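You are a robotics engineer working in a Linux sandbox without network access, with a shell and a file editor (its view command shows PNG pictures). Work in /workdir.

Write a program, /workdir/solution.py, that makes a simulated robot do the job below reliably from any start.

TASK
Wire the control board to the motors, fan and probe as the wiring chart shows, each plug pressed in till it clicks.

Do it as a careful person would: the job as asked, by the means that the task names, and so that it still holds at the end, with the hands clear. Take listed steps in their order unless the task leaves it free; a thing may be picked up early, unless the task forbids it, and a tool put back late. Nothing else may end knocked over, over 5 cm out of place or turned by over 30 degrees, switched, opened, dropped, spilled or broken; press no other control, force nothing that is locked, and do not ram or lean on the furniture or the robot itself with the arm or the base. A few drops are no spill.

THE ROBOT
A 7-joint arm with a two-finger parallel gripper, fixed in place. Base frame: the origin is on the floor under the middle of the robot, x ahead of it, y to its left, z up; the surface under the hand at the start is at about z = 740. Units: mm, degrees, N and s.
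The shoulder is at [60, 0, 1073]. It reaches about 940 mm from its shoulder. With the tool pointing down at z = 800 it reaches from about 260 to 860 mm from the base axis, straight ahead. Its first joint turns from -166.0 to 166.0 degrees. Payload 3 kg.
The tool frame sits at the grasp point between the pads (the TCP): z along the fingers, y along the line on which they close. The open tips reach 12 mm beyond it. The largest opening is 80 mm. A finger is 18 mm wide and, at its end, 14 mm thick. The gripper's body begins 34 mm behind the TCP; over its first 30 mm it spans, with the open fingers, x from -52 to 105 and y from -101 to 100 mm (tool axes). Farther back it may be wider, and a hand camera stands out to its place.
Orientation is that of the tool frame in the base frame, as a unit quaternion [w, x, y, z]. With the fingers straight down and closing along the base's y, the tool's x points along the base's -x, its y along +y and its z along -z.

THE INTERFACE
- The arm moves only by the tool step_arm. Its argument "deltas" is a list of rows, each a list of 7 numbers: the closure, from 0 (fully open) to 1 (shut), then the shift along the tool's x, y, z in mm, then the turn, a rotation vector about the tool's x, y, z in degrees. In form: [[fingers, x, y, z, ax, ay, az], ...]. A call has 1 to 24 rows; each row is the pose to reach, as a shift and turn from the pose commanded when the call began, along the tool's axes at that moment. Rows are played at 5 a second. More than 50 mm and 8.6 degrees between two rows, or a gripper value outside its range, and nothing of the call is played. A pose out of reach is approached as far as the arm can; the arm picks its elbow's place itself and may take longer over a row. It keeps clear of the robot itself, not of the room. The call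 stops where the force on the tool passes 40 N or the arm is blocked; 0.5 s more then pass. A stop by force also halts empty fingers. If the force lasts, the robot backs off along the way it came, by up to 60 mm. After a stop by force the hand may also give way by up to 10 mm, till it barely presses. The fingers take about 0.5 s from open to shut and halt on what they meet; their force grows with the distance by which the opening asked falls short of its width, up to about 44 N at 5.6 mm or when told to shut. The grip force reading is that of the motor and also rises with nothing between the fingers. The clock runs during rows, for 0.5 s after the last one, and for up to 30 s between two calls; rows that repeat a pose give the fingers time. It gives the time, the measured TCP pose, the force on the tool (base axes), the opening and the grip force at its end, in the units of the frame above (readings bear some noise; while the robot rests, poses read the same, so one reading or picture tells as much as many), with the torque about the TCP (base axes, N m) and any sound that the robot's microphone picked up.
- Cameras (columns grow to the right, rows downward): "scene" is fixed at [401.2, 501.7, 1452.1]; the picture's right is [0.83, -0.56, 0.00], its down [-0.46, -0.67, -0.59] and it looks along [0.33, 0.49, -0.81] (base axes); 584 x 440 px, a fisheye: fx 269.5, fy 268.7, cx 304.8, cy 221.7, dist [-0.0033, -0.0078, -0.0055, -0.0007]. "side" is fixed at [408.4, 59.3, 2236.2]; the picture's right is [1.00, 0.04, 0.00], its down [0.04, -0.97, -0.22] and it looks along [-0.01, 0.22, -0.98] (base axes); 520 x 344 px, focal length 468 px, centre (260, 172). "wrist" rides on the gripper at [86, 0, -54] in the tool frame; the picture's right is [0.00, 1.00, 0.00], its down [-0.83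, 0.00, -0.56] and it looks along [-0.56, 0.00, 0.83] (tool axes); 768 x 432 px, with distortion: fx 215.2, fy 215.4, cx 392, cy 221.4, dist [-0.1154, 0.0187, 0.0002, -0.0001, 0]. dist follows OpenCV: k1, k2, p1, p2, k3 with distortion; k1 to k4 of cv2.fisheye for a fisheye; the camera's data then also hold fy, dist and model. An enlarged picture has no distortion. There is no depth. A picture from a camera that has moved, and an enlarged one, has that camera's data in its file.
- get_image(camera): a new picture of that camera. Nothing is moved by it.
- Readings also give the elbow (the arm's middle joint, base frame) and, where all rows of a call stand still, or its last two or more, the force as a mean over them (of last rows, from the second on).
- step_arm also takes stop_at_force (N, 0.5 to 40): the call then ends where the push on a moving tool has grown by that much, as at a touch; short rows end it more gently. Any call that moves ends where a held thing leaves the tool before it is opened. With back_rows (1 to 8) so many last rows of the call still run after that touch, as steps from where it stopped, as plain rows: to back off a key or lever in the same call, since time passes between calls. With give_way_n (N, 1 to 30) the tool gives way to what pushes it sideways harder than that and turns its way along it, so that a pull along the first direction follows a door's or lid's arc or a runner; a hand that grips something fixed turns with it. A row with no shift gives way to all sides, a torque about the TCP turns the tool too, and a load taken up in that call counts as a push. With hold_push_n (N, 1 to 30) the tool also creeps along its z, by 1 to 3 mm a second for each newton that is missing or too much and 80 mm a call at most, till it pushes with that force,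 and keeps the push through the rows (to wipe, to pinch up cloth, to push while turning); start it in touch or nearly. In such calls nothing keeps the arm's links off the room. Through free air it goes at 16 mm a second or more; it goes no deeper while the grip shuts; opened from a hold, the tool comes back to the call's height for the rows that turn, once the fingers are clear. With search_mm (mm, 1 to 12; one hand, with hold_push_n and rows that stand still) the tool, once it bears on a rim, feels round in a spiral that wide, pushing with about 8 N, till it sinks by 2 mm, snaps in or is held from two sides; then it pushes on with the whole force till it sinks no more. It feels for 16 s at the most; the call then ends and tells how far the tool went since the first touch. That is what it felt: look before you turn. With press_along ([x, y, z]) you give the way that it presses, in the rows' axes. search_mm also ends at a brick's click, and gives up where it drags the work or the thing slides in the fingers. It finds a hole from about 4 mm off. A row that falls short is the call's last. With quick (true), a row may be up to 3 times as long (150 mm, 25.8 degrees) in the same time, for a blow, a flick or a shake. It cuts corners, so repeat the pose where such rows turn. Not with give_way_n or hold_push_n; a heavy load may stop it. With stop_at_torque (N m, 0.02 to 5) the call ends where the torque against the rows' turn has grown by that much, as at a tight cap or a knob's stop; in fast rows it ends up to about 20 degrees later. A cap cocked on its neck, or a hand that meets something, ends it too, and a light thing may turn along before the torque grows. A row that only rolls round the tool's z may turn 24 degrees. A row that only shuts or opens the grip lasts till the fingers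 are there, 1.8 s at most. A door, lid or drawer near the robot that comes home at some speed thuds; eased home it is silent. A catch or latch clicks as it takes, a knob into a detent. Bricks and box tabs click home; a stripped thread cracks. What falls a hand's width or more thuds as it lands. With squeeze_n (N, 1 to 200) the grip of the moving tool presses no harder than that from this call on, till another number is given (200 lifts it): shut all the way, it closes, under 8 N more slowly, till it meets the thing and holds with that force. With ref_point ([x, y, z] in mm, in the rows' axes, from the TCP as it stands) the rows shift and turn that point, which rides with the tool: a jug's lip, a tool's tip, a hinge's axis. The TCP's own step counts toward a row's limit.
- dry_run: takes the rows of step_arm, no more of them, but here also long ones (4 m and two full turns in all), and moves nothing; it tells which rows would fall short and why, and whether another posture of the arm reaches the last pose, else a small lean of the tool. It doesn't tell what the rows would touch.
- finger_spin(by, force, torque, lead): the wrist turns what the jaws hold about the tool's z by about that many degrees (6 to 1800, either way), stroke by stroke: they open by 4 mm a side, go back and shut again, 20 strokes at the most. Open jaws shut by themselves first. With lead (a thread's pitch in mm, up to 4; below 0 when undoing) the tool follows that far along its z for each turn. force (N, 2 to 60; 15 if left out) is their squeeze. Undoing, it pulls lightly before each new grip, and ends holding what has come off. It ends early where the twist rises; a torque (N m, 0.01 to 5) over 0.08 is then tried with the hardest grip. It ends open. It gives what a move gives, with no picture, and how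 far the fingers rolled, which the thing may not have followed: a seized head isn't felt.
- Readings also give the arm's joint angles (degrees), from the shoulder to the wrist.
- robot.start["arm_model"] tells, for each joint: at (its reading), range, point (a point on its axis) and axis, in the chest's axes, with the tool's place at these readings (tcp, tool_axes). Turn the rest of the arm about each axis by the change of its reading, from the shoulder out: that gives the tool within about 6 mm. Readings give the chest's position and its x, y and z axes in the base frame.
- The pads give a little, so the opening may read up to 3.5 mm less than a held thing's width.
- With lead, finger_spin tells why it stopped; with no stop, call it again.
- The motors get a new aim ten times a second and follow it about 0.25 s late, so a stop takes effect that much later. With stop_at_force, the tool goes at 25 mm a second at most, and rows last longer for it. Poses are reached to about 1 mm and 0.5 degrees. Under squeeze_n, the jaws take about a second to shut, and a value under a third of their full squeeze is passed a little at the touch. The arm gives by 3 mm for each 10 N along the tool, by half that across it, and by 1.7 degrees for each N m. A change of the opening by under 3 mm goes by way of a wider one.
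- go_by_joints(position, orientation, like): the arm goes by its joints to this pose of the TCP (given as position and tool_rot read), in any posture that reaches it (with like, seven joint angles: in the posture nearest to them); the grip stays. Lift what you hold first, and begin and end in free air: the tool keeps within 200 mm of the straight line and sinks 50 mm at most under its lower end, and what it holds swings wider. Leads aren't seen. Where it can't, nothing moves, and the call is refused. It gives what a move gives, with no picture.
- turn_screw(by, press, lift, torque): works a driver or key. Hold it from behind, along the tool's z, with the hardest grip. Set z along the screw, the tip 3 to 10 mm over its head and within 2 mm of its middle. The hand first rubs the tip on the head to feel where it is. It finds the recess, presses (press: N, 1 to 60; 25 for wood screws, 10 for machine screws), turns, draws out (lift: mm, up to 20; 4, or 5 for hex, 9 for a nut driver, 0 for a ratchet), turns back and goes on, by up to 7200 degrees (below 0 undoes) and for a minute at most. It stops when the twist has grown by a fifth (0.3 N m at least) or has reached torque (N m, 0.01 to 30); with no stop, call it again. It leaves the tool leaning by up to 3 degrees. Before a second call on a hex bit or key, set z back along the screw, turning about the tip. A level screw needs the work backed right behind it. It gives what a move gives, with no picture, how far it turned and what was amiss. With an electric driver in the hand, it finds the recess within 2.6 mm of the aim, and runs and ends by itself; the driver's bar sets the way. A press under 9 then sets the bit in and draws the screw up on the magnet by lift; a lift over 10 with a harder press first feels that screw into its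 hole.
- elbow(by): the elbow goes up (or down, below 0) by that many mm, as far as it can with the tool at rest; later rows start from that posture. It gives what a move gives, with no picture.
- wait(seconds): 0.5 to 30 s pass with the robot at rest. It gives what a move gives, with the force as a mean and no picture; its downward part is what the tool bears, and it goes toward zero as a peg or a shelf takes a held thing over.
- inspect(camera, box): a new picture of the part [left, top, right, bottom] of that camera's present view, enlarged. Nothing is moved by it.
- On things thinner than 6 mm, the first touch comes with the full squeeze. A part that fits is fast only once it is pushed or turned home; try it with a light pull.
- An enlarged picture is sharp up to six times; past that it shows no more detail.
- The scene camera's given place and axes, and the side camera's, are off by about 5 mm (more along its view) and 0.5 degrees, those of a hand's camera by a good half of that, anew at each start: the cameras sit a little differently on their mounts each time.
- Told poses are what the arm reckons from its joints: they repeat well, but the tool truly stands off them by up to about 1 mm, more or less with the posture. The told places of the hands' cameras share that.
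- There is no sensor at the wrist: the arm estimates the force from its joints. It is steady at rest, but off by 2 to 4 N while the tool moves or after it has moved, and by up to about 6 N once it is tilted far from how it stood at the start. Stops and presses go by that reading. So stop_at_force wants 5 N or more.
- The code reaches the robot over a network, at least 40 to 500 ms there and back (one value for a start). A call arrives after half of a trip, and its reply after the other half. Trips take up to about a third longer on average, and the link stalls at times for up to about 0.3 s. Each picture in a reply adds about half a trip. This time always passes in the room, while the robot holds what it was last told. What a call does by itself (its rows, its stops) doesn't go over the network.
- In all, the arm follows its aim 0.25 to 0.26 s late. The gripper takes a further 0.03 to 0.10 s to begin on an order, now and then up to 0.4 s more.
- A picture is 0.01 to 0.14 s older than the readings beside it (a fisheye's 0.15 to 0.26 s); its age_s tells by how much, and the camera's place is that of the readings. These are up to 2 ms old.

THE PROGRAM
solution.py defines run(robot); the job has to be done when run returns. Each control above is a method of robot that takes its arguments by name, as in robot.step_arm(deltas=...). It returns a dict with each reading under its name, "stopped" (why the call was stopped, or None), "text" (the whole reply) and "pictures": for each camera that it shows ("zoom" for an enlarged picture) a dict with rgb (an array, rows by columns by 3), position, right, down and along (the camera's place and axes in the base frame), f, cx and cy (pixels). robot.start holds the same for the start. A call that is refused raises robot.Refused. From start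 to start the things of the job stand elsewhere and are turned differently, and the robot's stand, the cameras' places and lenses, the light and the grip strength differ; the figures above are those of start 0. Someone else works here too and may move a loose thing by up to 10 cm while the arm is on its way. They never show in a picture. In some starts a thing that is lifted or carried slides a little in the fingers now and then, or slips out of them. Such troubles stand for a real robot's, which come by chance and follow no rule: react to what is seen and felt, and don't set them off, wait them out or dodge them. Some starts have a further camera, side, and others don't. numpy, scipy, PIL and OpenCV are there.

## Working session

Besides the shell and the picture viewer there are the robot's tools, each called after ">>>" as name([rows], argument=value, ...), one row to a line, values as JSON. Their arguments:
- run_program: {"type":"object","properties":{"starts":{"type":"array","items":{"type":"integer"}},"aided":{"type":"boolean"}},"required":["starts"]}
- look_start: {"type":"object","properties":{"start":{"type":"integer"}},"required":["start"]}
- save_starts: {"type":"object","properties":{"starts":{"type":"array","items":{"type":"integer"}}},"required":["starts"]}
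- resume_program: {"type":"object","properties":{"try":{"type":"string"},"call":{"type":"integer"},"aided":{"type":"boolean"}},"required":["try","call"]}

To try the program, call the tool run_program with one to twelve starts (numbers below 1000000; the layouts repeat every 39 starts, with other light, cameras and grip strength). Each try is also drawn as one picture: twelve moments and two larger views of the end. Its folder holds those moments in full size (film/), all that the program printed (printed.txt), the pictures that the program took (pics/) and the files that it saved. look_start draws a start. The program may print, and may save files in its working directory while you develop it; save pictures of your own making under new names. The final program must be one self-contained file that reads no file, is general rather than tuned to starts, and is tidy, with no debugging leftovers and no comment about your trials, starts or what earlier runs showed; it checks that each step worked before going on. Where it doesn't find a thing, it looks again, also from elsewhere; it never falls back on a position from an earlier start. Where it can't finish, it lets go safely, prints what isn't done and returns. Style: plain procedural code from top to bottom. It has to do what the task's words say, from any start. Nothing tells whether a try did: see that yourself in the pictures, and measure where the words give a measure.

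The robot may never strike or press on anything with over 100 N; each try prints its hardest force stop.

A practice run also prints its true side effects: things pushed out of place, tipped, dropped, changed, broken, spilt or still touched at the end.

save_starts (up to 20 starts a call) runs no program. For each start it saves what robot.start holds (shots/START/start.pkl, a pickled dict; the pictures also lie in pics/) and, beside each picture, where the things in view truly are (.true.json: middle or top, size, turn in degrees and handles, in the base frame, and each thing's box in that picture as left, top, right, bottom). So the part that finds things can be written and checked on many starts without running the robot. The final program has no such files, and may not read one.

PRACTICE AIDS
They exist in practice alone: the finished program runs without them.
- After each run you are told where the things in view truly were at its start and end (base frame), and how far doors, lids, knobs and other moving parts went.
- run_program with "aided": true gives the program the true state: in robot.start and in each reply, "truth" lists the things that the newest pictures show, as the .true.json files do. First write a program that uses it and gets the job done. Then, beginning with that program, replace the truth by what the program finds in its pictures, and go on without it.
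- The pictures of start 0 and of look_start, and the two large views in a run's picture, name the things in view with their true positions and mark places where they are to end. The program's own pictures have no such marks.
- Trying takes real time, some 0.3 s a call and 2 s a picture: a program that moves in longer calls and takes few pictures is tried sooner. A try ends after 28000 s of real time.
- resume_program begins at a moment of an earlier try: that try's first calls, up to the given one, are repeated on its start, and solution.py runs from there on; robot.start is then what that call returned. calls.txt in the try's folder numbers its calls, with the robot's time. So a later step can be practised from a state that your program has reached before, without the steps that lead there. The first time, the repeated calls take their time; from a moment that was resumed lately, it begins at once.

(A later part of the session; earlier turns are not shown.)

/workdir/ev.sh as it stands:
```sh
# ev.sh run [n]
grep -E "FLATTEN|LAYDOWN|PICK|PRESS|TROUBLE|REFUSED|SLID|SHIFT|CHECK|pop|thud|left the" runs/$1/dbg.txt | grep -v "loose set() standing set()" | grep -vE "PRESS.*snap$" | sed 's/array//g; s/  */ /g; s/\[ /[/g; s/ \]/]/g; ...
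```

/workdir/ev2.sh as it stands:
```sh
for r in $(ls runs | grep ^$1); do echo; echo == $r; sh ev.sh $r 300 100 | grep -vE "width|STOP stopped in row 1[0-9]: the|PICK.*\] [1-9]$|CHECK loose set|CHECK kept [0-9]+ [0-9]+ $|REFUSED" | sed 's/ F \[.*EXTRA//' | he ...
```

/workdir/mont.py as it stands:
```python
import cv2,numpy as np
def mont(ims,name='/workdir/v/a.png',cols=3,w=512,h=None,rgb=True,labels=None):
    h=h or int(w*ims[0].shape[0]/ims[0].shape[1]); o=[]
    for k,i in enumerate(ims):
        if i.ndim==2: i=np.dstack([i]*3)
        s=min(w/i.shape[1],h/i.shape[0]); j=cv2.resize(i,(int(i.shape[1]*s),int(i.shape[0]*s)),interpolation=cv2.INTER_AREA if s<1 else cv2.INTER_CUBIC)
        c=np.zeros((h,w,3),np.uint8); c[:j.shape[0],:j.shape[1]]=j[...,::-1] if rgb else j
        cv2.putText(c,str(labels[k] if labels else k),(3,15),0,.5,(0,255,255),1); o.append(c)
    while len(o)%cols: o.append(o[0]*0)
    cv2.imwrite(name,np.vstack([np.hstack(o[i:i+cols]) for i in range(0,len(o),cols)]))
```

```bash
cd /workdir; sh ev2.sh 054 70 | cut -c1-2600; cat t42.py; cat final.py
```

```text
== 054_start428
[66 97] SHIFT EMULATED SLIP FEED [74 -40 54];[68 100] TROUBLE the lead slipped from the fingers;[87 119] PICK FEED board [[90 -127] 164] 0;[96 133] FLATTEN FEED 9 [-24 -11] 15;[99 135] LAYDOWN FEED;[100 136] SHIFT to [npint6464];[128 177] FLATTEN FEED 7 [-21 -2] 15;[202 288] SHIFT EMULATED SLIP X [-45 -52 48];[204 291] TROUBLE the lead slipped from the fingers;[213 301]  [-45 -52 219] {'heard': 'thud'};[224 312] PICK X board [[-59 -123] -138] 0;[233 325] FLATTEN X 9 [-2 53] 10;[234 326] LAYDOWN X;[235 328] SHIFT to [npint6467];[264 373] FLATTEN X 7 [-12 -1] 15;[340 487] SHIFT EMULATED SLIP Z [106 -38 60];[342 489] TROUBLE the lead slipped from the fingers;[361 509] PICK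 Z board [[130  -134] 158] 0;[370 524] FLATTEN Z 7 [-20 -0] 15;[373 526] LAYDOWN Z;[374 528] SHIFT to [npint6446];[402 568] FLATTEN Z 6 [-21 -1] 15;[541 773] SHIFT EMULATED SLIP FAN [-128 -63 53];[543 776] TROUBLE the lead slipped from the fingers;[571 812] FLATTEN FAN 9 [-26 7] 11;
== 054_start430
[66 104] SHIFT EMULATED SLIP FEED [71 -49 54];[68 107] TROUBLE the lead slipped from the fingers;[87 130] PICK FEED board [[105 -107] 140] 0;[96 145] FLATTEN FEED 10 [-24 -28] 10;[97 146] LAYDOWN FEED;[98 148] SHIFT to [npint6452];[127 193] FLATTEN FEED 10 [-24 -8] 15;[196 304] SHIFT EMULATED SLIP Z [112 -46 59];[198 308] TROUBLE the lead slipped from the fingers;[217 331] PICK Z board [[128  -137] 157] 0;[226 348] FLATTEN Z 13 [-40 1] 15;[229 350] TROUBLE the plug sits badly between the fingers;[247 373] PICK Z board [[127  -136] 158] 0;[256 385] SHIFT Z [128 -101 39] 176 13;[261 396] LAYDOWN Z;[262 398] SHIFT to [npint6452];[279 425] CHECK kept 3 3 {'Y' 'board'};[291 444] FLATTEN Z 12 [-42 -0] 15;[373 587] SHIFT EMULATED SLIP X [-106 -22 59];[375 590] TROUBLE the lead slipped from the fingers;[394 613] PICK X board [[-151 -104] 174] 0;[403 627] SHIFT X [-145 -66 17] 174 13;[408 639] LAYDOWN X;[409 640] SHIFT to [npint6467];[429 672] PICK X board [[-236 4] 121] 0;[437 684] LAYDOWN X;[438 686] SHIFT to [npint6467 npint6446];[454 712] CHECK kept 5 5 {'Y' 'board'};[466 731] FLATTEN X 7 [-15 -1] 15;[542 852] SHIFT EMULATED SLIP Y [-108 -48 60];[544 855] TROUBLE the lead slipped from the fingers;[563 877] PICK Y board [[-106 -147] -166] 0;[572 893] FLATTEN Y 7 [-14 2] 15;[575 895] LAYDOWN Y;[576 897] SHIFT to [npint6446];[604 943] FLATTEN Y 6 [-16 -2] 16;
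== 054_start433
[61 93] FLATTEN FEED 7 [-12 1] 15;[68 102] SHIFT EMULATED SLIP FEED [102 -46 66];[70 104] TROUBLE the lead slipped from the fingers;[89 125] PICK FEED board [[135 -95] -166] 0;[98 139] FLATTEN FEED 9 [-22 -13] 15;[101 141] LAYDOWN FEED;[102 143] SHIFT to [npint6443];[130 183] FLATTEN FEED 8 [-20 1] 15;[199 291] SHIFT EMULATED SLIP Z [95 -50 60];[201 294] TROUBLE the lead slipped from the fingers;[220 314] PICK Z board [[123 -134] 156] 0;[229 328] FLATTEN Z 7 [-26 -0] 15;[232 330] LAYDOWN Z;[233 332] SHIFT to [npint6440];[261 373] FLATTEN Z 7 [-24 3] 15;[323 469] PICK X board [[-224 50] 61] 0;[332 478] SHIFT X [-195 34 11] 40 23;[337 492] LAYDOWN X;[338 494] SHIFT to [npint6473];[359 529] PICK X board [[-251 25] 86] 0;[367 540] LAYDOWN X;[368 542] SHIFT to [npint6473 npint6443];[387 571] PICK X board [[-189 -94] 121] 0;[395 581] LAYDOWN Y;[427 633] FLATTEN X 7 [-13 3] 15;[435 644] SHIFT EMULATED SLIP X [-91 -56 60];[437 647] TROUBLE the lead slipped from the fingers;[465 684] FLATTEN X 7 [-7 3] 15;[501 736] FLATTEN Y 8 [-11 -0] 15;[608 897] SHIFT EMULATED SLIP FAN [-83 -66 48];[610 900] TROUBLE the lead slipped from the fingers;[639 939] FLATTEN FAN 9 [-27 25] 11;
== 054_start436
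[64 95] SHIFT EMULATED SLIP FEED [89 -47 59];[66 98] TROUBLE the lead slipped from the fingers;[85 120] PICK FEED board [[107 -116] 172] 0;[94 134] FLATTEN FEED 11 [-27 -18] 15;[97 136] TROUBLE the plug sits badly between the fingers;[115 157] PICK FEED board [[106 -117] 173] 0;[126 175] FLATTEN FEED 10 [-32 -7] 15;[129 177] TROUBLE the plug sits badly between the fingers;[149 199] PICK FEED board [[107 -118] 175] 0;[158 207] SHIFT FEED [102 -75 40] -166 13;[163 217] LAYDOWN FEED;[164 218] SHIFT to [npint6446];[193 258] FLATTEN FEED 6 [-19 -2] 15;[263 368] SHIFT EMULATED SLIP Z [14 -53 48];[265 371] TROUBLE the lead slipped from the fingers;[272 380]  [14 -53 219] {'heard': 'thud'};[284 396] PICK Z board [] 0;[293 404] SHIFT Z [-30 -54 57] 114 13;[298 414] LAYDOWN Z;[299 415] SHIFT to [npint6440];[328 459] FLATTEN Z 7 [-22 -2] 15;[400 563] SHIFT EMULATED SLIP X [-101 -16 59];[402 566] TROUBLE the lead slipped from the fingers;[421 586] PICK X board [[-151 -76] 163] 0;[430 595] SHIFT X [-135 -41 24] 156 13;[435 605] LAYDOWN X;[436 606] SHIFT to [npint6479];[456 637] PICK X board [[-245 54] 103] 0;[465 651] FLATTEN X 7 [-11 2] 15;[468 653] LAYDOWN X;[469 655] SHIFT to [npint6479 npint6464];[490 695] PICK X board [[-231 -40] 121] 0;[498 706] LAYDOWN PROBE;[530 758] FLATTEN X 7 [-12 3] 15;
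== 054_start439
[65 100] SHIFT EMULATED SLIP X [-102 -49 64];[67 103] TROUBLE the lead slipped from the fingers;[86 126] PICK X board [[-133 -99] 168] 0;[95 141] FLATTEN X 13 [-39 18] 15;[98 143] TROUBLE the plug sits badly between the fingers;[116 165] PICK X board [[-131 -102] 171] 0;[125 181] FLATTEN X 13 [-41 11] 15;[128 183] TROUBLE the plug sits badly between the fingers;[146 207] PICK X board [[-131 -103] 172] 0;[155 216] SHIFT X [-112 -67 36] 114 13;[160 227] LAYDOWN X;[161 228] SHIFT to [npint6449];[190 274] FLATTEN X 14 [-42 -1] 15;[260 377] SHIFT EMULATED SLIP Y [-56 -51 53];[262 380] TROUBLE the lead slipped from the fingers;[281 402] PICK Y board [[-66 -119] -116] 0;[290 417] FLATTEN Y 11 [-1 72] 9;[291 418] LAYDOWN Y;[292 420] SHIFT to [npint6446];[321 466] FLATTEN Y 12 [-29 10] 15;[393 575] SHIFT EMULATED SLIP FEED [92 -55 59];[395 578] TROUBLE the lead slipped from the fingers;[423 617] FLATTEN FEED 5 [-8 -4] 15;
== 054_start442
[51 77] PICK X board [[-207 -36] 89] 0;[59 87] LAYDOWN PROBE;[94 139] SHIFT EMULATED SLIP X [-122 -27 65];[96 142] TROUBLE the lead slipped from the fingers;[115 163] PICK X board [[-168 -102] 142] 0;[123 173] LAYDOWN Z;[125 176]  [-115 -30 400] {'heard': 'thud'};[155 225] FLATTEN X 7 [-16 2] 15;[223 327] SHIFT EMULATED SLIP FEED [90 -47 59];[225 329] TROUBLE the lead slipped from the fingers;[244 350] PICK FEED board [[108 -118] 174] 0;[253 366] FLATTEN FEED 10 [-32 -6] 15;[256 368] TROUBLE the plug sits badly between the fingers;[274 389] PICK FEED board [[108 -118] 174] 0;[283 405] FLATTEN FEED 10 [-31 -6] 15;[286 407] TROUBLE the plug sits badly between the fingers;[304 427] PICK FEED board [[108 -117] 173] 0;[313 436] SHIFT FEED [100 -64 39] -151 13;[318 446] LAYDOWN FEED;[319 447] SHIFT to [npint6446];[348 490] FLATTEN FEED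 8 [-22 -3] 15;[417 590] SHIFT EMULATED SLIP Y [-100 -47 60];[419 593] TROUBLE the lead slipped from the fingers;[438 614] PICK Y board [[-121 -135] -150] 0;[447 628] FLATTEN Y 9 [-22 0] 15;[450 630] LAYDOWN Y;[451 632] SHIFT to [npint6446];[479 677] FLATTEN Y 9 [-28 -1] 15;[518 734] FLATTEN Z 7 [-14 0] 15;[557 797] SHIFT EMULATED SLIP Z [15 -52 48];[559 800] TROUBLE the lead slipped from the fingers;[579 824] PICK Z board [[-13 -94] 123] 0;[588 832] SHIFT Z [8 -69 57] 139 13;[593 842] LAYDOWN Z;[594 844] SHIFT to [npint6446];[623 886] FLATTEN Z 9 [-33 -1] 15;[724 1033] FLATTEN PROBE 7 [-7 1] 13;
import glob,sys,cv2,numpy as np
from mont import *
ims=[];lab=[]
for r in sorted(glob.glob('runs/'+sys.argv[1]+'*')):
    fs=sorted(glob.glob(r+'/pics/*_zoom.png'),key=lambda f:int(f.split('/')[-1].split('_')[0]))
    for f in (fs[-4],fs[-1]): ims.append(cv2.imread(f)); lab.append(r[-3:])
mont(ims,cols=4,w=440,rgb=False,labels=lab)
import glob,re
text=''.join(open(f).read() for f in sorted(glob.glob('/workdir/src/[a-z]_*.py')))
lines=[l for l in text.split('\n') if 'DBG' not in l]
open('/workdir/final_solution.py','w').write('\n'.join(lines).rstrip()+'\n')
```

```bash
cd /workdir && cp -r src src_054 && python final.py && cp final_solution.py solution.py && python -c "import solution" && grep -n "DBG\|random.rand\|open(\|imwrite\|truth" solution.py; wc solution.py; md5sum solution.py; python -m pyflakes solution.py 2>&1 | head; awk 'length>130{print FILENAME": "FNR": "length}' solution.py; python - <<'EOF'
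import ast,re
s=open('/workdir/solution.py').read(); t=ast.parse(s)
for n in t.body:
    if isinstance(n,ast.FunctionDef) and len(re.findall(r'\b'+n.name+r'\b',s))<2: print('unused',n.name)
    if isinstance(n,ast.Assign):
        for x in ast.walk(n.targets[0]):
            if isinstance(x,ast.Name) and len(re.findall(r'\b'+x.id+r'\b',s))<2: print('unused',x.id)
EOF
```

```text
 1536  9663 76292 solution.py
741beaa4741122ee8a89247430f56df2  solution.py
python3.13: No module named pyflakes
```

>>> run_program(starts=[446,447,448,449,450,451,452,453,454,455,456,457])

```text
start 446: the program ran to its end; ended at 967 s after 593 calls; force stops 0; side effects: none; picture: runs/055_start446/film.png
truly, at the start (base frame, mm): yellow lead middle [508.0, 263.0, 742.0]; yellow plug middle [397.0, 345.0, 745.0], turned 54.0 degrees; yellow plug middle [620.0, 181.0, 745.0], turned -126.0 degrees; green lead middle [221.0, 715.0, 742.0]; green plug middle [107.0, 794.0, 745.0], turned 56.0 degrees; green plug middle [338.0, 640.0, 745.0], turned -124.0 degrees; blue lead middle [225.0, 644.0, 742.0]; blue plug middle [103.0, 711.0, 745.0], turned 62.0 degrees; blue plug middle [349.0, 582.0, 745.0], turned -118.0 degrees; purple lead middle [667.0, 284.0, 742.0]; purple plug middle [545.0, 349.0, 745.0], turned 62.0 degrees; purple plug middle [790.0, 220.0, 745.0], turned -118.0 degrees; red lead middle [630.0, 201.0, 743.0]; red plug middle [503.0, 256.0, 748.0], turned 66.0 degrees; red plug middle [753.0, 139.0, 745.0], turned -116.0 degrees; orange lead middle [273.0, 730.0, 742.0]
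truly, at the end (base frame, mm): yellow lead middle [420.0, 525.0, 799.0]; yellow plug middle [488.0, 581.0, 776.0], turned -45.0 degrees; yellow plug middle [400.0, 506.0, 775.0], turned 135.0 degrees; green lead middle [397.0, 537.0, 782.0]; green plug middle [437.0, 632.0, 776.0], turned -45.0 degrees; green plug middle [420.0, 484.0, 776.0], turned 135.0 degrees; blue lead middle [494.0, 448.0, 807.0]; blue plug middle [442.0, 463.0, 776.0], turned 135.0 degrees; blue plug middle [589.0, 479.0, 776.0], turned -45.0 degrees; purple lead middle [466.0, 479.0, 788.0]; purple plug middle [464.0, 443.0, 775.0], turned 135.0 degrees; purple plug middle [538.0, 530.0, 776.0], turned -45.0 degrees; red lead middle [373.0, 568.0, 785.0]; red plug middle [385.0, 682.0, 777.0], turned -45.0 degrees; red plug middle [362.0, 487.0, 775.0], turned 135.0 degrees; orange lead middle [533.0, 404.0, 780.0]
Setback: a place is out of reach
Setback: the plug lies on its side
Setback: the plug lies on its side
All twelve plugs clicked home.

start 447: the program ran to its end; ended at 618 s after 410 calls; force stops 0; side effects: none; picture: runs/055_start447/film.png
truly, at the start (base frame, mm): yellow lead middle [729.0, 81.0, 742.0]; yellow plug middle [685.0, 213.0, 745.0], turned 18.0 degrees; yellow plug middle [773.0, -50.0, 745.0], turned -162.0 degrees; green lead middle [251.0, 517.0, 742.0]; green plug middle [143.0, 603.0, 745.0], turned 53.0 degrees; green plug middle [363.0, 435.0, 745.0], turned -127.0 degrees; blue lead middle [345.0, 565.0, 742.0]; blue plug middle [253.0, 669.0, 745.0], turned 43.0 degrees; blue plug middle [440.0, 465.0, 745.0], turned -137.0 degrees; purple lead middle [777.0, 195.0, 743.0]; purple plug middle [706.0, 314.0, 745.0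], turned 34.0 degrees; purple plug middle [841.0, 72.0, 745.0], turned -151.0 degrees; red lead middle [767.0, 198.0, 742.0]; red plug middle [651.0, 271.0, 745.0], turned 53.0 degrees; red plug middle [875.0, 113.0, 745.0], turned -136.0 degrees; orange lead middle [475.0, 578.0, 742.0]
truly, at the end (base frame, mm): yellow lead middle [537.0, 410.0, 792.0]; yellow plug middle [593.0, 475.0, 776.0], turned -45.0 degrees; yellow plug middle [506.0, 400.0, 775.0], turned 136.0 degrees; green lead middle [509.0, 426.0, 788.0]; green plug middle [526.0, 378.0, 775.0], turned 135.0 degrees; green plug middle [542.0, 526.0, 776.0], turned -45.0 degrees; blue lead middle [598.0, 338.0, 788.0]; blue plug middle [695.0, 373.0, 776.0], turned -45.0 degrees; blue plug middle [548.0, 356.0, 775.0], turned 135.0 degrees; purple lead middle [589.0, 363.0, 797.0]; purple plug middle [570.0, 337.0, 775.0], turned 135.0 degrees; purple plug middle [645.0, 424.0, 776.0], turned -45.0 degrees; red lead middle [477.0, 461.0, 782.0]; red plug middle [469.0, 381.0, 775.0], turned 135.0 degrees; red plug middle [492.0, 577.0, 776.0], turned -45.0 degrees; orange lead middle [632.0, 306.0, 777.0]
All twelve plugs clicked home.

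start 448: the program ran to its end; ended at 730 s after 404 calls; force stops 0; side effects: none; picture: runs/055_start448/film.png
truly, at the start (base frame, mm): yellow lead middle [520.0, 121.0, 742.0]; yellow plug middle [426.0, 222.0, 745.0], turned 43.0 degrees; yellow plug middle [615.0, 20.0, 745.0], turned -137.0 degrees; green lead middle [147.0, 657.0, 742.0]; green plug middle [38.0, 742.0, 745.0], turned 53.0 degrees; green plug middle [259.0, 575.0, 745.0], turned -127.0 degrees; blue lead middle [109.0, 543.0, 742.0]; blue plug middle [-6.0, 620.0, 745.0], turned 57.0 degrees; blue plug middle [227.0, 471.0, 745.0], turned -123.0 degrees; purple lead middle [587.0, 165.0, 742.0]; purple plug middle [475.0, 247.0, 745.0], turned 54.0 degrees; purple plug middle [699.0, 83.0, 745.0], turned -126.0 degrees; red lead middle [586.0, 306.0, 742.0]; red plug middle [534.0, 434.0, 745.0], turned 21.0 degrees; red plug middle [635.0, 176.0, 745.0], turned -159.0 degrees; orange lead middle [349.0, 626.0, 742.0]
truly, at the end (base frame, mm): yellow lead middle [405.0, 482.0, 790.0]; yellow plug middle [365.0, 472.0, 775.0], turned 136.0 degrees; yellow plug middle [452.0, 546.0, 776.0], turned -45.0 degrees; green lead middle [368.0, 497.0, 793.0]; green plug middle [385.0, 448.0, 776.0], turned 135.0 degrees; green plug middle [401.0, 597.0, 776.0], turned -45.0 degrees; blue lead middle [456.0, 412.0, 785.0]; blue plug middle [408.0, 429.0, 776.0], turned 134.0 degrees; blue plug middle [554.0, 444.0, 776.0], turned -45.0 degrees; purple lead middle [446.0, 425.0, 785.0]; purple plug middle [503.0, 495.0, 776.0], turned -45.0 degrees; purple plug middle [428.0, 407.0, 775.0], turned 135.0 degrees; red lead middle [337.0, 531.0, 781.0]; red plug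 middle [327.0, 451.0, 775.0], turned 136.0 degrees; red plug middle [350.0, 647.0, 776.0], turned -45.0 degrees; orange lead middle [488.0, 379.0, 781.0]
All twelve plugs clicked home.

start 449: the program ran to its end; ended at 685 s after 420 calls; force stops 0; side effects: none; picture: runs/055_start449/film.png
truly, at the start (base frame, mm): yellow lead middle [429.0, -204.0, 742.0]; yellow plug middle [417.0, -66.0, 745.0], turned 5.0 degrees; yellow plug middle [442.0, -342.0, 745.0], turned -175.0 degrees; green lead middle [452.0, 410.0, 743.0]; green plug middle [470.0, 546.0, 745.0], turned 0.0 degrees; green plug middle [422.0, 274.0, 745.0], turned 164.0 degrees; blue lead middle [443.0, 366.0, 742.0]; blue plug middle [401.0, 496.0, 745.0], turned 11.0 degrees; blue plug middle [506.0, 243.0, 745.0], turned -156.0 degrees; purple lead middle [582.0, -134.0, 742.0]; purple plug middle [632.0, -5.0, 745.0], turned -22.0 degrees; purple plug middle [533.0, -264.0, 745.0], turned 159.0 degrees; red lead middle [627.0, -204.0, 742.0]; red plug middle [632.0, -66.0, 745.0], turned -10.0 degrees; red plug middle [632.0, -342.0, 745.0], turned -176.0 degrees; orange lead middle [560.0, 387.0, 742.0]
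truly, at the end (base frame, mm): yellow lead middle [560.0, 112.0, 780.0]; yellow plug middle [541.0, 125.0, 775.0], turned 90.0 degrees; yellow plug middle [655.0, 116.0, 776.0], turned -90.0 degrees; green lead middle [566.0, 142.0, 787.0]; green plug middle [539.0, 95.0, 776.0], turned 90.0 degrees; green plug middle [655.0, 188.0, 776.0], turned -90.0 degrees; blue lead middle [563.0, 25.0, 783.0]; blue plug middle [539.0, 65.0, 776.0], turned 90.0 degrees; blue plug middle [656.0, -28.0, 776.0], turned -90.0 degrees; purple lead middle [570.0, 51.0, 792.0]; purple plug middle [541.0, 35.0, 775.0], turned 89.0 degrees; purple plug middle [656.0, 44.0, 776.0], turned -90.0 degrees; red lead middle [564.0, 187.0, 782.0]; red plug middle [501.0, 138.0, 775.0], turned 90.0 degrees; red plug middle [655.0, 260.0, 776.0], turned -90.0 degrees; orange lead middle [564.0, -27.0, 779.0]
All twelve plugs clicked home.

start 450: the program ran to its end; ended at 588 s after 405 calls; force stops 0; side effects: none; picture: runs/055_start450/film.png
truly, at the start (base frame, mm): yellow lead middle [617.0, 220.0, 742.0]; yellow plug middle [520.0, 320.0, 745.0], turned 44.0 degrees; yellow plug middle [715.0, 123.0, 745.0], turned -135.0 degrees; green lead middle [120.0, 546.0, 742.0]; green plug middle [17.0, 640.0, 745.0], turned 49.0 degrees; green plug middle [225.0, 457.0, 745.0], turned -131.0 degrees; blue lead middle [253.0, 602.0, 742.0]; blue plug middle [140.0, 682.0, 745.0], turned 56.0 degrees; blue plug middle [369.0, 526.0, 745.0], turned -124.0 degrees; purple lead middle [681.0, 230.0, 742.0]; purple plug middle [561.0, 297.0, 745.0], turned 56.0 degrees; purple plug middle [807.0, 173.0, 745.0], turned -116.0 degrees; red lead middle [717.0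, 219.0, 743.0]; red plug middle [627.0, 324.0, 745.0], turned 44.0 degrees; red plug middle [801.0, 109.0, 745.0], turned -139.0 degrees; orange lead middle [312.0, 581.0, 742.0]
truly, at the end (base frame, mm): yellow lead middle [423.0, 449.0, 792.0]; yellow plug middle [400.0, 435.0, 775.0], turned 135.0 degrees; yellow plug middle [487.0, 510.0, 776.0], turned -45.0 degrees; green lead middle [418.0, 462.0, 790.0]; green plug middle [420.0, 413.0, 776.0], turned 135.0 degrees; green plug middle [436.0, 561.0, 776.0], turned -45.0 degrees; blue lead middle [491.0, 373.0, 787.0]; blue plug middle [589.0, 408.0, 776.0], turned -45.0 degrees; blue plug middle [441.0, 392.0, 776.0], turned 135.0 degrees; purple lead middle [478.0, 399.0, 797.0]; purple plug middle [464.0, 372.0, 775.0], turned 135.0 degrees; purple plug middle [538.0, 459.0, 776.0], turned -45.0 degrees; red lead middle [372.0, 497.0, 782.0]; red plug middle [363.0, 416.0, 775.0], turned 135.0 degrees; red plug middle [386.0, 612.0, 776.0], turned -45.0 degrees; orange lead middle [524.0, 344.0, 780.0]
All twelve plugs clicked home.

start 451: the program ran to its end; ended at 844 s after 484 calls; force stops 0; side effects: none; picture: runs/055_start451/film.png
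truly, at the start (base frame, mm): yellow lead middle [502.0, 110.0, 742.0]; yellow plug middle [412.0, 216.0, 745.0], turned 40.0 degrees; yellow plug middle [592.0, 5.0, 745.0], turned -140.0 degrees; green lead middle [144.0, 558.0, 742.0]; green plug middle [100.0, 689.0, 745.0], turned 20.0 degrees; green plug middle [192.0, 428.0, 745.0], turned -160.0 degrees; blue lead middle [308.0, 487.0, 742.0]; blue plug middle [188.0, 557.0, 745.0], turned 61.0 degrees; blue plug middle [430.0, 423.0, 745.0], turned -119.0 degrees; purple lead middle [621.0, 173.0, 742.0]; purple plug middle [519.0, 266.0, 745.0], turned 48.0 degrees; purple plug middle [725.0, 81.0, 745.0], turned -132.0 degrees; red lead middle [653.0, 228.0, 742.0]; red plug middle [538.0, 306.0, 745.0], turned 55.0 degrees; red plug middle [765.0, 147.0, 745.0], turned -125.0 degrees; orange lead middle [280.0, 642.0, 742.0]
truly, at the end (base frame, mm): yellow lead middle [398.0, 420.0, 792.0]; yellow plug middle [365.0, 400.0, 775.0], turned 135.0 degrees; yellow plug middle [452.0, 475.0, 776.0], turned -45.0 degrees; green lead middle [367.0, 427.0, 789.0]; green plug middle [385.0, 378.0, 775.0], turned 135.0 degrees; green plug middle [401.0, 526.0, 776.0], turned -45.0 degrees; blue lead middle [456.0, 340.0, 788.0]; blue plug middle [554.0, 373.0, 776.0], turned -45.0 degrees; blue plug middle [406.0, 357.0, 775.0], turned 135.0 degrees; purple lead middle [431.0, 375.0, 788.0]; purple plug middle [428.0, 337.0, 775.0], turned 136.0 degrees; purple plug middle [503.0, 424.0, 776.0], turned -45.0 degrees; red lead middle [337.0, 462.0, 780.0]; red plug middle [327.0, 381.0, 774.0], turned 135.0 degrees; red plug middle [350.0, 577.0, 776.0], turned -45.0 degrees; orange lead middle [489.0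, 307.0, 780.0]
All twelve plugs clicked home.

start 452: the program ran to its end; ended at 709 s after 416 calls; force stops 0; side effects: none; picture: runs/055_start452/film.png
truly, at the start (base frame, mm): yellow lead middle [561.0, 75.0, 742.0]; yellow plug middle [468.0, 177.0, 745.0], turned 43.0 degrees; yellow plug middle [655.0, -27.0, 745.0], turned -137.0 degrees; green lead middle [134.0, 496.0, 742.0]; green plug middle [24.0, 581.0, 745.0], turned 53.0 degrees; green plug middle [246.0, 415.0, 745.0], turned -127.0 degrees; blue lead middle [248.0, 493.0, 742.0]; blue plug middle [203.0, 624.0, 745.0], turned 20.0 degrees; blue plug middle [298.0, 364.0, 745.0], turned -160.0 degrees; purple lead middle [601.0, 368.0, 742.0]; purple plug middle [487.0, 447.0, 745.0], turned 55.0 degrees; purple plug middle [715.0, 289.0, 745.0], turned -125.0 degrees; red lead middle [717.0, 252.0, 742.0]; red plug middle [588.0, 301.0, 745.0], turned 68.0 degrees; red plug middle [845.0, 199.0, 745.0], turned -112.0 degrees; orange lead middle [244.0, 663.0, 742.0]
truly, at the end (base frame, mm): yellow lead middle [424.0, 454.0, 797.0]; yellow plug middle [488.0, 510.0, 776.0], turned -45.0 degrees; yellow plug middle [400.0, 436.0, 775.0], turned 134.0 degrees; green lead middle [403.0, 462.0, 788.0]; green plug middle [420.0, 413.0, 776.0], turned 135.0 degrees; green plug middle [436.0, 561.0, 776.0], turned -45.0 degrees; blue lead middle [492.0, 376.0, 784.0]; blue plug middle [589.0, 408.0, 776.0], turned -45.0 degrees; blue plug middle [443.0, 394.0, 776.0], turned 133.0 degrees; purple lead middle [482.0, 390.0, 785.0]; purple plug middle [464.0, 372.0, 775.0], turned 135.0 degrees; purple plug middle [539.0, 459.0, 776.0], turned -45.0 degrees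; red lead middle [374.0, 495.0, 777.0]; red plug middle [363.0, 416.0, 774.0], turned 135.0 degrees; red plug middle [386.0, 612.0, 776.0], turned -45.0 degrees; orange lead middle [524.0, 344.0, 780.0]
All twelve plugs clicked home.

start 453: the program ran to its end; ended at 741 s after 407 calls; force stops 0; side effects: none; picture: runs/055_start453/film.png
truly, at the start (base frame, mm): yellow lead middle [592.0, 97.0, 743.0]; yellow plug middle [463.0, 144.0, 745.0], turned 75.0 degrees; yellow plug middle [718.0, 39.0, 745.0], turned -116.0 degrees; green lead middle [171.0, 520.0, 742.0]; green plug middle [43.0, 575.0, 745.0], turned 68.0 degrees; green plug middle [300.0, 470.0, 745.0], turned -112.0 degrees; blue lead middle [120.0, 496.0, 742.0]; blue plug middle [-3.0, 561.0, 745.0], turned 63.0 degrees; blue plug middle [244.0, 436.0, 745.0], turned -117.0 degrees; purple lead middle [557.0, 99.0, 742.0]; purple plug middle [492.0, 221.0, 745.0], turned 31.0 degrees; purple plug middle [625.0, -22.0, 745.0], turned -151.0 degrees; red lead middle [650.0, 210.0, 742.0]; red plug middle [533.0, 285.0, 745.0], turned 57.0 degrees; red plug middle [764.0, 133.0, 745.0], turned -123.0 degrees; orange lead middle [329.0, 543.0, 742.0]
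truly, at the end (base frame, mm): yellow lead middle [390.0, 419.0, 797.0]; yellow plug middle [452.0, 475.0, 776.0], turned -45.0 degrees; yellow plug middle [365.0, 400.0, 775.0], turned 135.0 degrees; green lead middle [368.0, 426.0, 789.0]; green plug middle [385.0, 377.0, 776.0], turned 135.0 degrees; green plug middle [401.0, 526.0, 776.0], turned -45.0 degrees; blue lead middle [453.0, 342.0, 787.0]; blue plug middle [406.0, 356.0, 776.0], turned 135.0 degrees; blue plug middle [554.0, 373.0, 776.0], turned -45.0 degrees; purple lead middle [435.0, 367.0, 793.0]; purple plug middle [428.0, 336.0, 775.0], turned 135.0 degrees; purple plug middle [503.0, 424.0, 776.0], turned -45.0 degrees; red lead middle [337.0, 461.0, 780.0]; red plug middle [327.0, 381.0, 775.0], turned 135.0 degrees; red plug middle [350.0, 577.0, 776.0], turned -45.0 degrees; orange lead middle [488.0, 309.0, 781.0]
All twelve plugs clicked home.

start 454: the program ran to its end; ended at 585 s after 407 calls; force stops 0; side effects: none; picture: runs/055_start454/film.png
truly, at the start (base frame, mm): yellow lead middle [527.0, 154.0, 742.0]; yellow plug middle [432.0, 255.0, 745.0], turned 44.0 degrees; yellow plug middle [621.0, 52.0, 745.0], turned -137.0 degrees; green lead middle [119.0, 620.0, 742.0]; green plug middle [27.0, 723.0, 745.0], turned 43.0 degrees; green plug middle [214.0, 520.0, 745.0], turned -137.0 degrees; blue lead middle [199.0, 642.0, 742.0]; blue plug middle [98.0, 737.0, 745.0], turned 48.0 degrees; blue plug middle [304.0, 551.0, 745.0], turned -132.0 degrees; purple lead middle [505.0, 222.0, 742.0]; purple plug middle [389.0, 298.0, 745.0], turned 58.0 degrees; purple plug middle [620.0, 146.0, 745.0], turned -123.0 degrees; red lead middle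 [689.0, 266.0, 742.0]; red plug middle [575.0, 345.0, 745.0], turned 54.0 degrees; red plug middle [800.0, 183.0, 745.0], turned -126.0 degrees; orange lead middle [293.0, 698.0, 742.0]
truly, at the end (base frame, mm): yellow lead middle [425.0, 524.0, 797.0]; yellow plug middle [487.0, 581.0, 776.0], turned -45.0 degrees; yellow plug middle [400.0, 506.0, 775.0], turned 135.0 degrees; green lead middle [404.0, 533.0, 789.0]; green plug middle [420.0, 484.0, 775.0], turned 135.0 degrees; green plug middle [436.0, 632.0, 776.0], turned -45.0 degrees; blue lead middle [488.0, 449.0, 781.0]; blue plug middle [442.0, 463.0, 775.0], turned 135.0 degrees; blue plug middle [589.0, 479.0, 776.0], turned -45.0 degrees; purple lead middle [478.0, 467.0, 797.0]; purple plug middle [464.0, 443.0, 775.0], turned 134.0 degrees; purple plug middle [539.0, 530.0, 776.0], turned -45.0 degrees; red lead middle [372.0, 568.0, 782.0]; red plug middle [363.0, 487.0, 774.0], turned 135.0 degrees; red plug middle [386.0, 683.0, 776.0], turned -45.0 degrees; orange lead middle [524.0, 415.0, 778.0]
All twelve plugs clicked home.

start 455: the program ran to its end; ended at 819 s after 404 calls; force stops 0; side effects: none; picture: runs/055_start455/film.png
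truly, at the start (base frame, mm): yellow lead middle [526.0, 180.0, 742.0]; yellow plug middle [417.0, 266.0, 745.0], turned 52.0 degrees; yellow plug middle [634.0, 94.0, 745.0], turned -128.0 degrees; green lead middle [206.0, 505.0, 744.0]; green plug middle [92.0, 584.0, 745.0], turned 56.0 degrees; green plug middle [324.0, 433.0, 745.0], turned -123.0 degrees; blue lead middle [278.0, 450.0, 742.0]; blue plug middle [205.0, 566.0, 745.0], turned 34.0 degrees; blue plug middle [365.0, 343.0, 745.0], turned -138.0 degrees; purple lead middle [738.0, 239.0, 742.0]; purple plug middle [639.0, 336.0, 745.0], turned 46.0 degrees; purple plug middle [838.0, 143.0, 745.0], turned -134.0 degrees; red lead middle [707.0, 214.0, 742.0]; red plug middle [609.0, 312.0, 745.0], turned 44.0 degrees; red plug middle [801.0, 113.0, 745.0], turned -136.0 degrees; orange lead middle [338.0, 666.0, 742.0]
truly, at the end (base frame, mm): yellow lead middle [505.0, 454.0, 792.0]; yellow plug middle [471.0, 435.0, 775.0], turned 135.0 degrees; yellow plug middle [558.0, 510.0, 776.0], turned -45.0 degrees; green lead middle [473.0, 463.0, 789.0]; green plug middle [491.0, 413.0, 776.0], turned 135.0 degrees; green plug middle [507.0, 561.0, 775.0], turned -45.0 degrees; blue lead middle [564.0, 374.0, 787.0]; blue plug middle [660.0, 408.0, 776.0], turned -45.0 degrees; blue plug middle [512.0, 392.0, 776.0], turned 135.0 degrees; purple lead middle [545.0, 398.0, 788.0]; purple plug middle [535.0, 372.0, 775.0], turned 135.0 degrees; purple plug middle [609.0, 459.0, 776.0], turned -45.0 degrees; red lead middle [442.0, 497.0, 781.0]; red plug middle [433.0, 416.0, 775.0], turned 135.0 degrees; red plug middle [456.0, 612.0, 776.0], turned -45.0 degrees; orange lead middle [596.0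, 344.0, 775.0]
All twelve plugs clicked home.

start 456: the program ran to its end; ended at 618 s after 406 calls; force stops 0; side effects: none; picture: runs/055_start456/film.png
truly, at the start (base frame, mm): yellow lead middle [529.0, 112.0, 742.0]; yellow plug middle [418.0, 195.0, 745.0], turned 53.0 degrees; yellow plug middle [640.0, 29.0, 745.0], turned -127.0 degrees; green lead middle [138.0, 555.0, 742.0]; green plug middle [39.0, 652.0, 745.0], turned 46.0 degrees; green plug middle [239.0, 461.0, 745.0], turned -134.0 degrees; blue lead middle [199.0, 617.0, 742.0]; blue plug middle [95.0, 708.0, 745.0], turned 50.0 degrees; blue plug middle [307.0, 530.0, 745.0], turned -130.0 degrees; purple lead middle [700.0, 249.0, 742.0]; purple plug middle [602.0, 347.0, 745.0], turned 45.0 degrees; purple plug middle [799.0, 152.0, 745.0], turned -135.0 degrees; red lead middle [516.0, 221.0, 742.0]; red plug middle [387.0, 273.0, 745.0], turned 67.0 degrees; red plug middle [642.0, 165.0, 745.0], turned -113.0 degrees; orange lead middle [350.0, 667.0, 742.0]
truly, at the end (base frame, mm): yellow lead middle [425.0, 452.0, 797.0]; yellow plug middle [488.0, 510.0, 776.0], turned -45.0 degrees; yellow plug middle [400.0, 436.0, 774.0], turned 136.0 degrees; green lead middle [403.0, 462.0, 789.0]; green plug middle [420.0, 413.0, 776.0], turned 135.0 degrees; green plug middle [437.0, 561.0, 776.0], turned -45.0 degrees; blue lead middle [494.0, 366.0, 778.0]; blue plug middle [441.0, 392.0, 776.0], turned 135.0 degrees; blue plug middle [589.0, 408.0, 776.0], turned -45.0 degrees; purple lead middle [469.0, 404.0, 793.0]; purple plug middle [464.0, 372.0, 775.0], turned 135.0 degrees; purple plug middle [539.0, 459.0, 776.0], turned -45.0 degrees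; red lead middle [372.0, 496.0, 780.0]; red plug middle [363.0, 416.0, 775.0], turned 136.0 degrees; red plug middle [386.0, 612.0, 776.0], turned -45.0 degrees; orange lead middle [524.0, 342.0, 780.0]
All twelve plugs clicked home.

start 457: the program ran to its end; ended at 838 s after 446 calls; force stops 0; side effects: none; picture: runs/055_start457/film.png
truly, at the start (base frame, mm): yellow lead middle [693.0, 149.0, 742.0]; yellow plug middle [593.0, 245.0, 745.0], turned 46.0 degrees; yellow plug middle [792.0, 52.0, 745.0], turned -134.0 degrees; green lead middle [238.0, 621.0, 743.0]; green plug middle [177.0, 745.0, 745.0], turned 28.0 degrees; green plug middle [303.0, 498.0, 745.0], turned -153.0 degrees; blue lead middle [263.0, 573.0, 743.0]; blue plug middle [134.0, 613.0, 745.0], turned 62.0 degrees; blue plug middle [399.0, 579.0, 745.0], turned -78.0 degrees; purple lead middle [570.0, 97.0, 742.0]; purple plug middle [495.0, 213.0, 745.0], turned 33.0 degrees; purple plug middle [646.0, -19.0, 745.0], turned -147.0 degrees; red lead middle [744.0, 289.0, 742.0]; red plug middle [617.0, 343.0, 745.0], turned 66.0 degrees; red plug middle [870.0, 231.0, 745.0], turned -114.0 degrees; orange lead middle [337.0, 623.0, 742.0]
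truly, at the end (base frame, mm): yellow lead middle [461.0, 417.0, 797.0]; yellow plug middle [523.0, 475.0, 776.0], turned -45.0 degrees; yellow plug middle [435.0, 400.0, 775.0], turned 135.0 degrees; green lead middle [435.0, 429.0, 788.0]; green plug middle [472.0, 526.0, 776.0], turned -45.0 degrees; green plug middle [456.0, 378.0, 776.0], turned 135.0 degrees; blue lead middle [529.0, 348.0, 785.0]; blue plug middle [625.0, 373.0, 776.0], turned -45.0 degrees; blue plug middle [477.0, 357.0, 775.0], turned 135.0 degrees; purple lead middle [508.0, 361.0, 786.0]; purple plug middle [499.0, 336.0, 775.0], turned 133.0 degrees; purple plug middle [574.0, 424.0, 776.0], turned -45.0 degrees; red lead middle [407.0, 462.0, 780.0]; red plug middle [398.0, 381.0, 774.0], turned 135.0 degrees; red plug middle [421.0, 577.0, 776.0], turned -45.0 degrees; orange lead middle [559.0, 311.0, 776.0]
Setback: the lead slipped from the fingers
All twelve plugs clicked home.
```

```bash
cd /workdir && python t42.py 055
```

```text
(no output)
```

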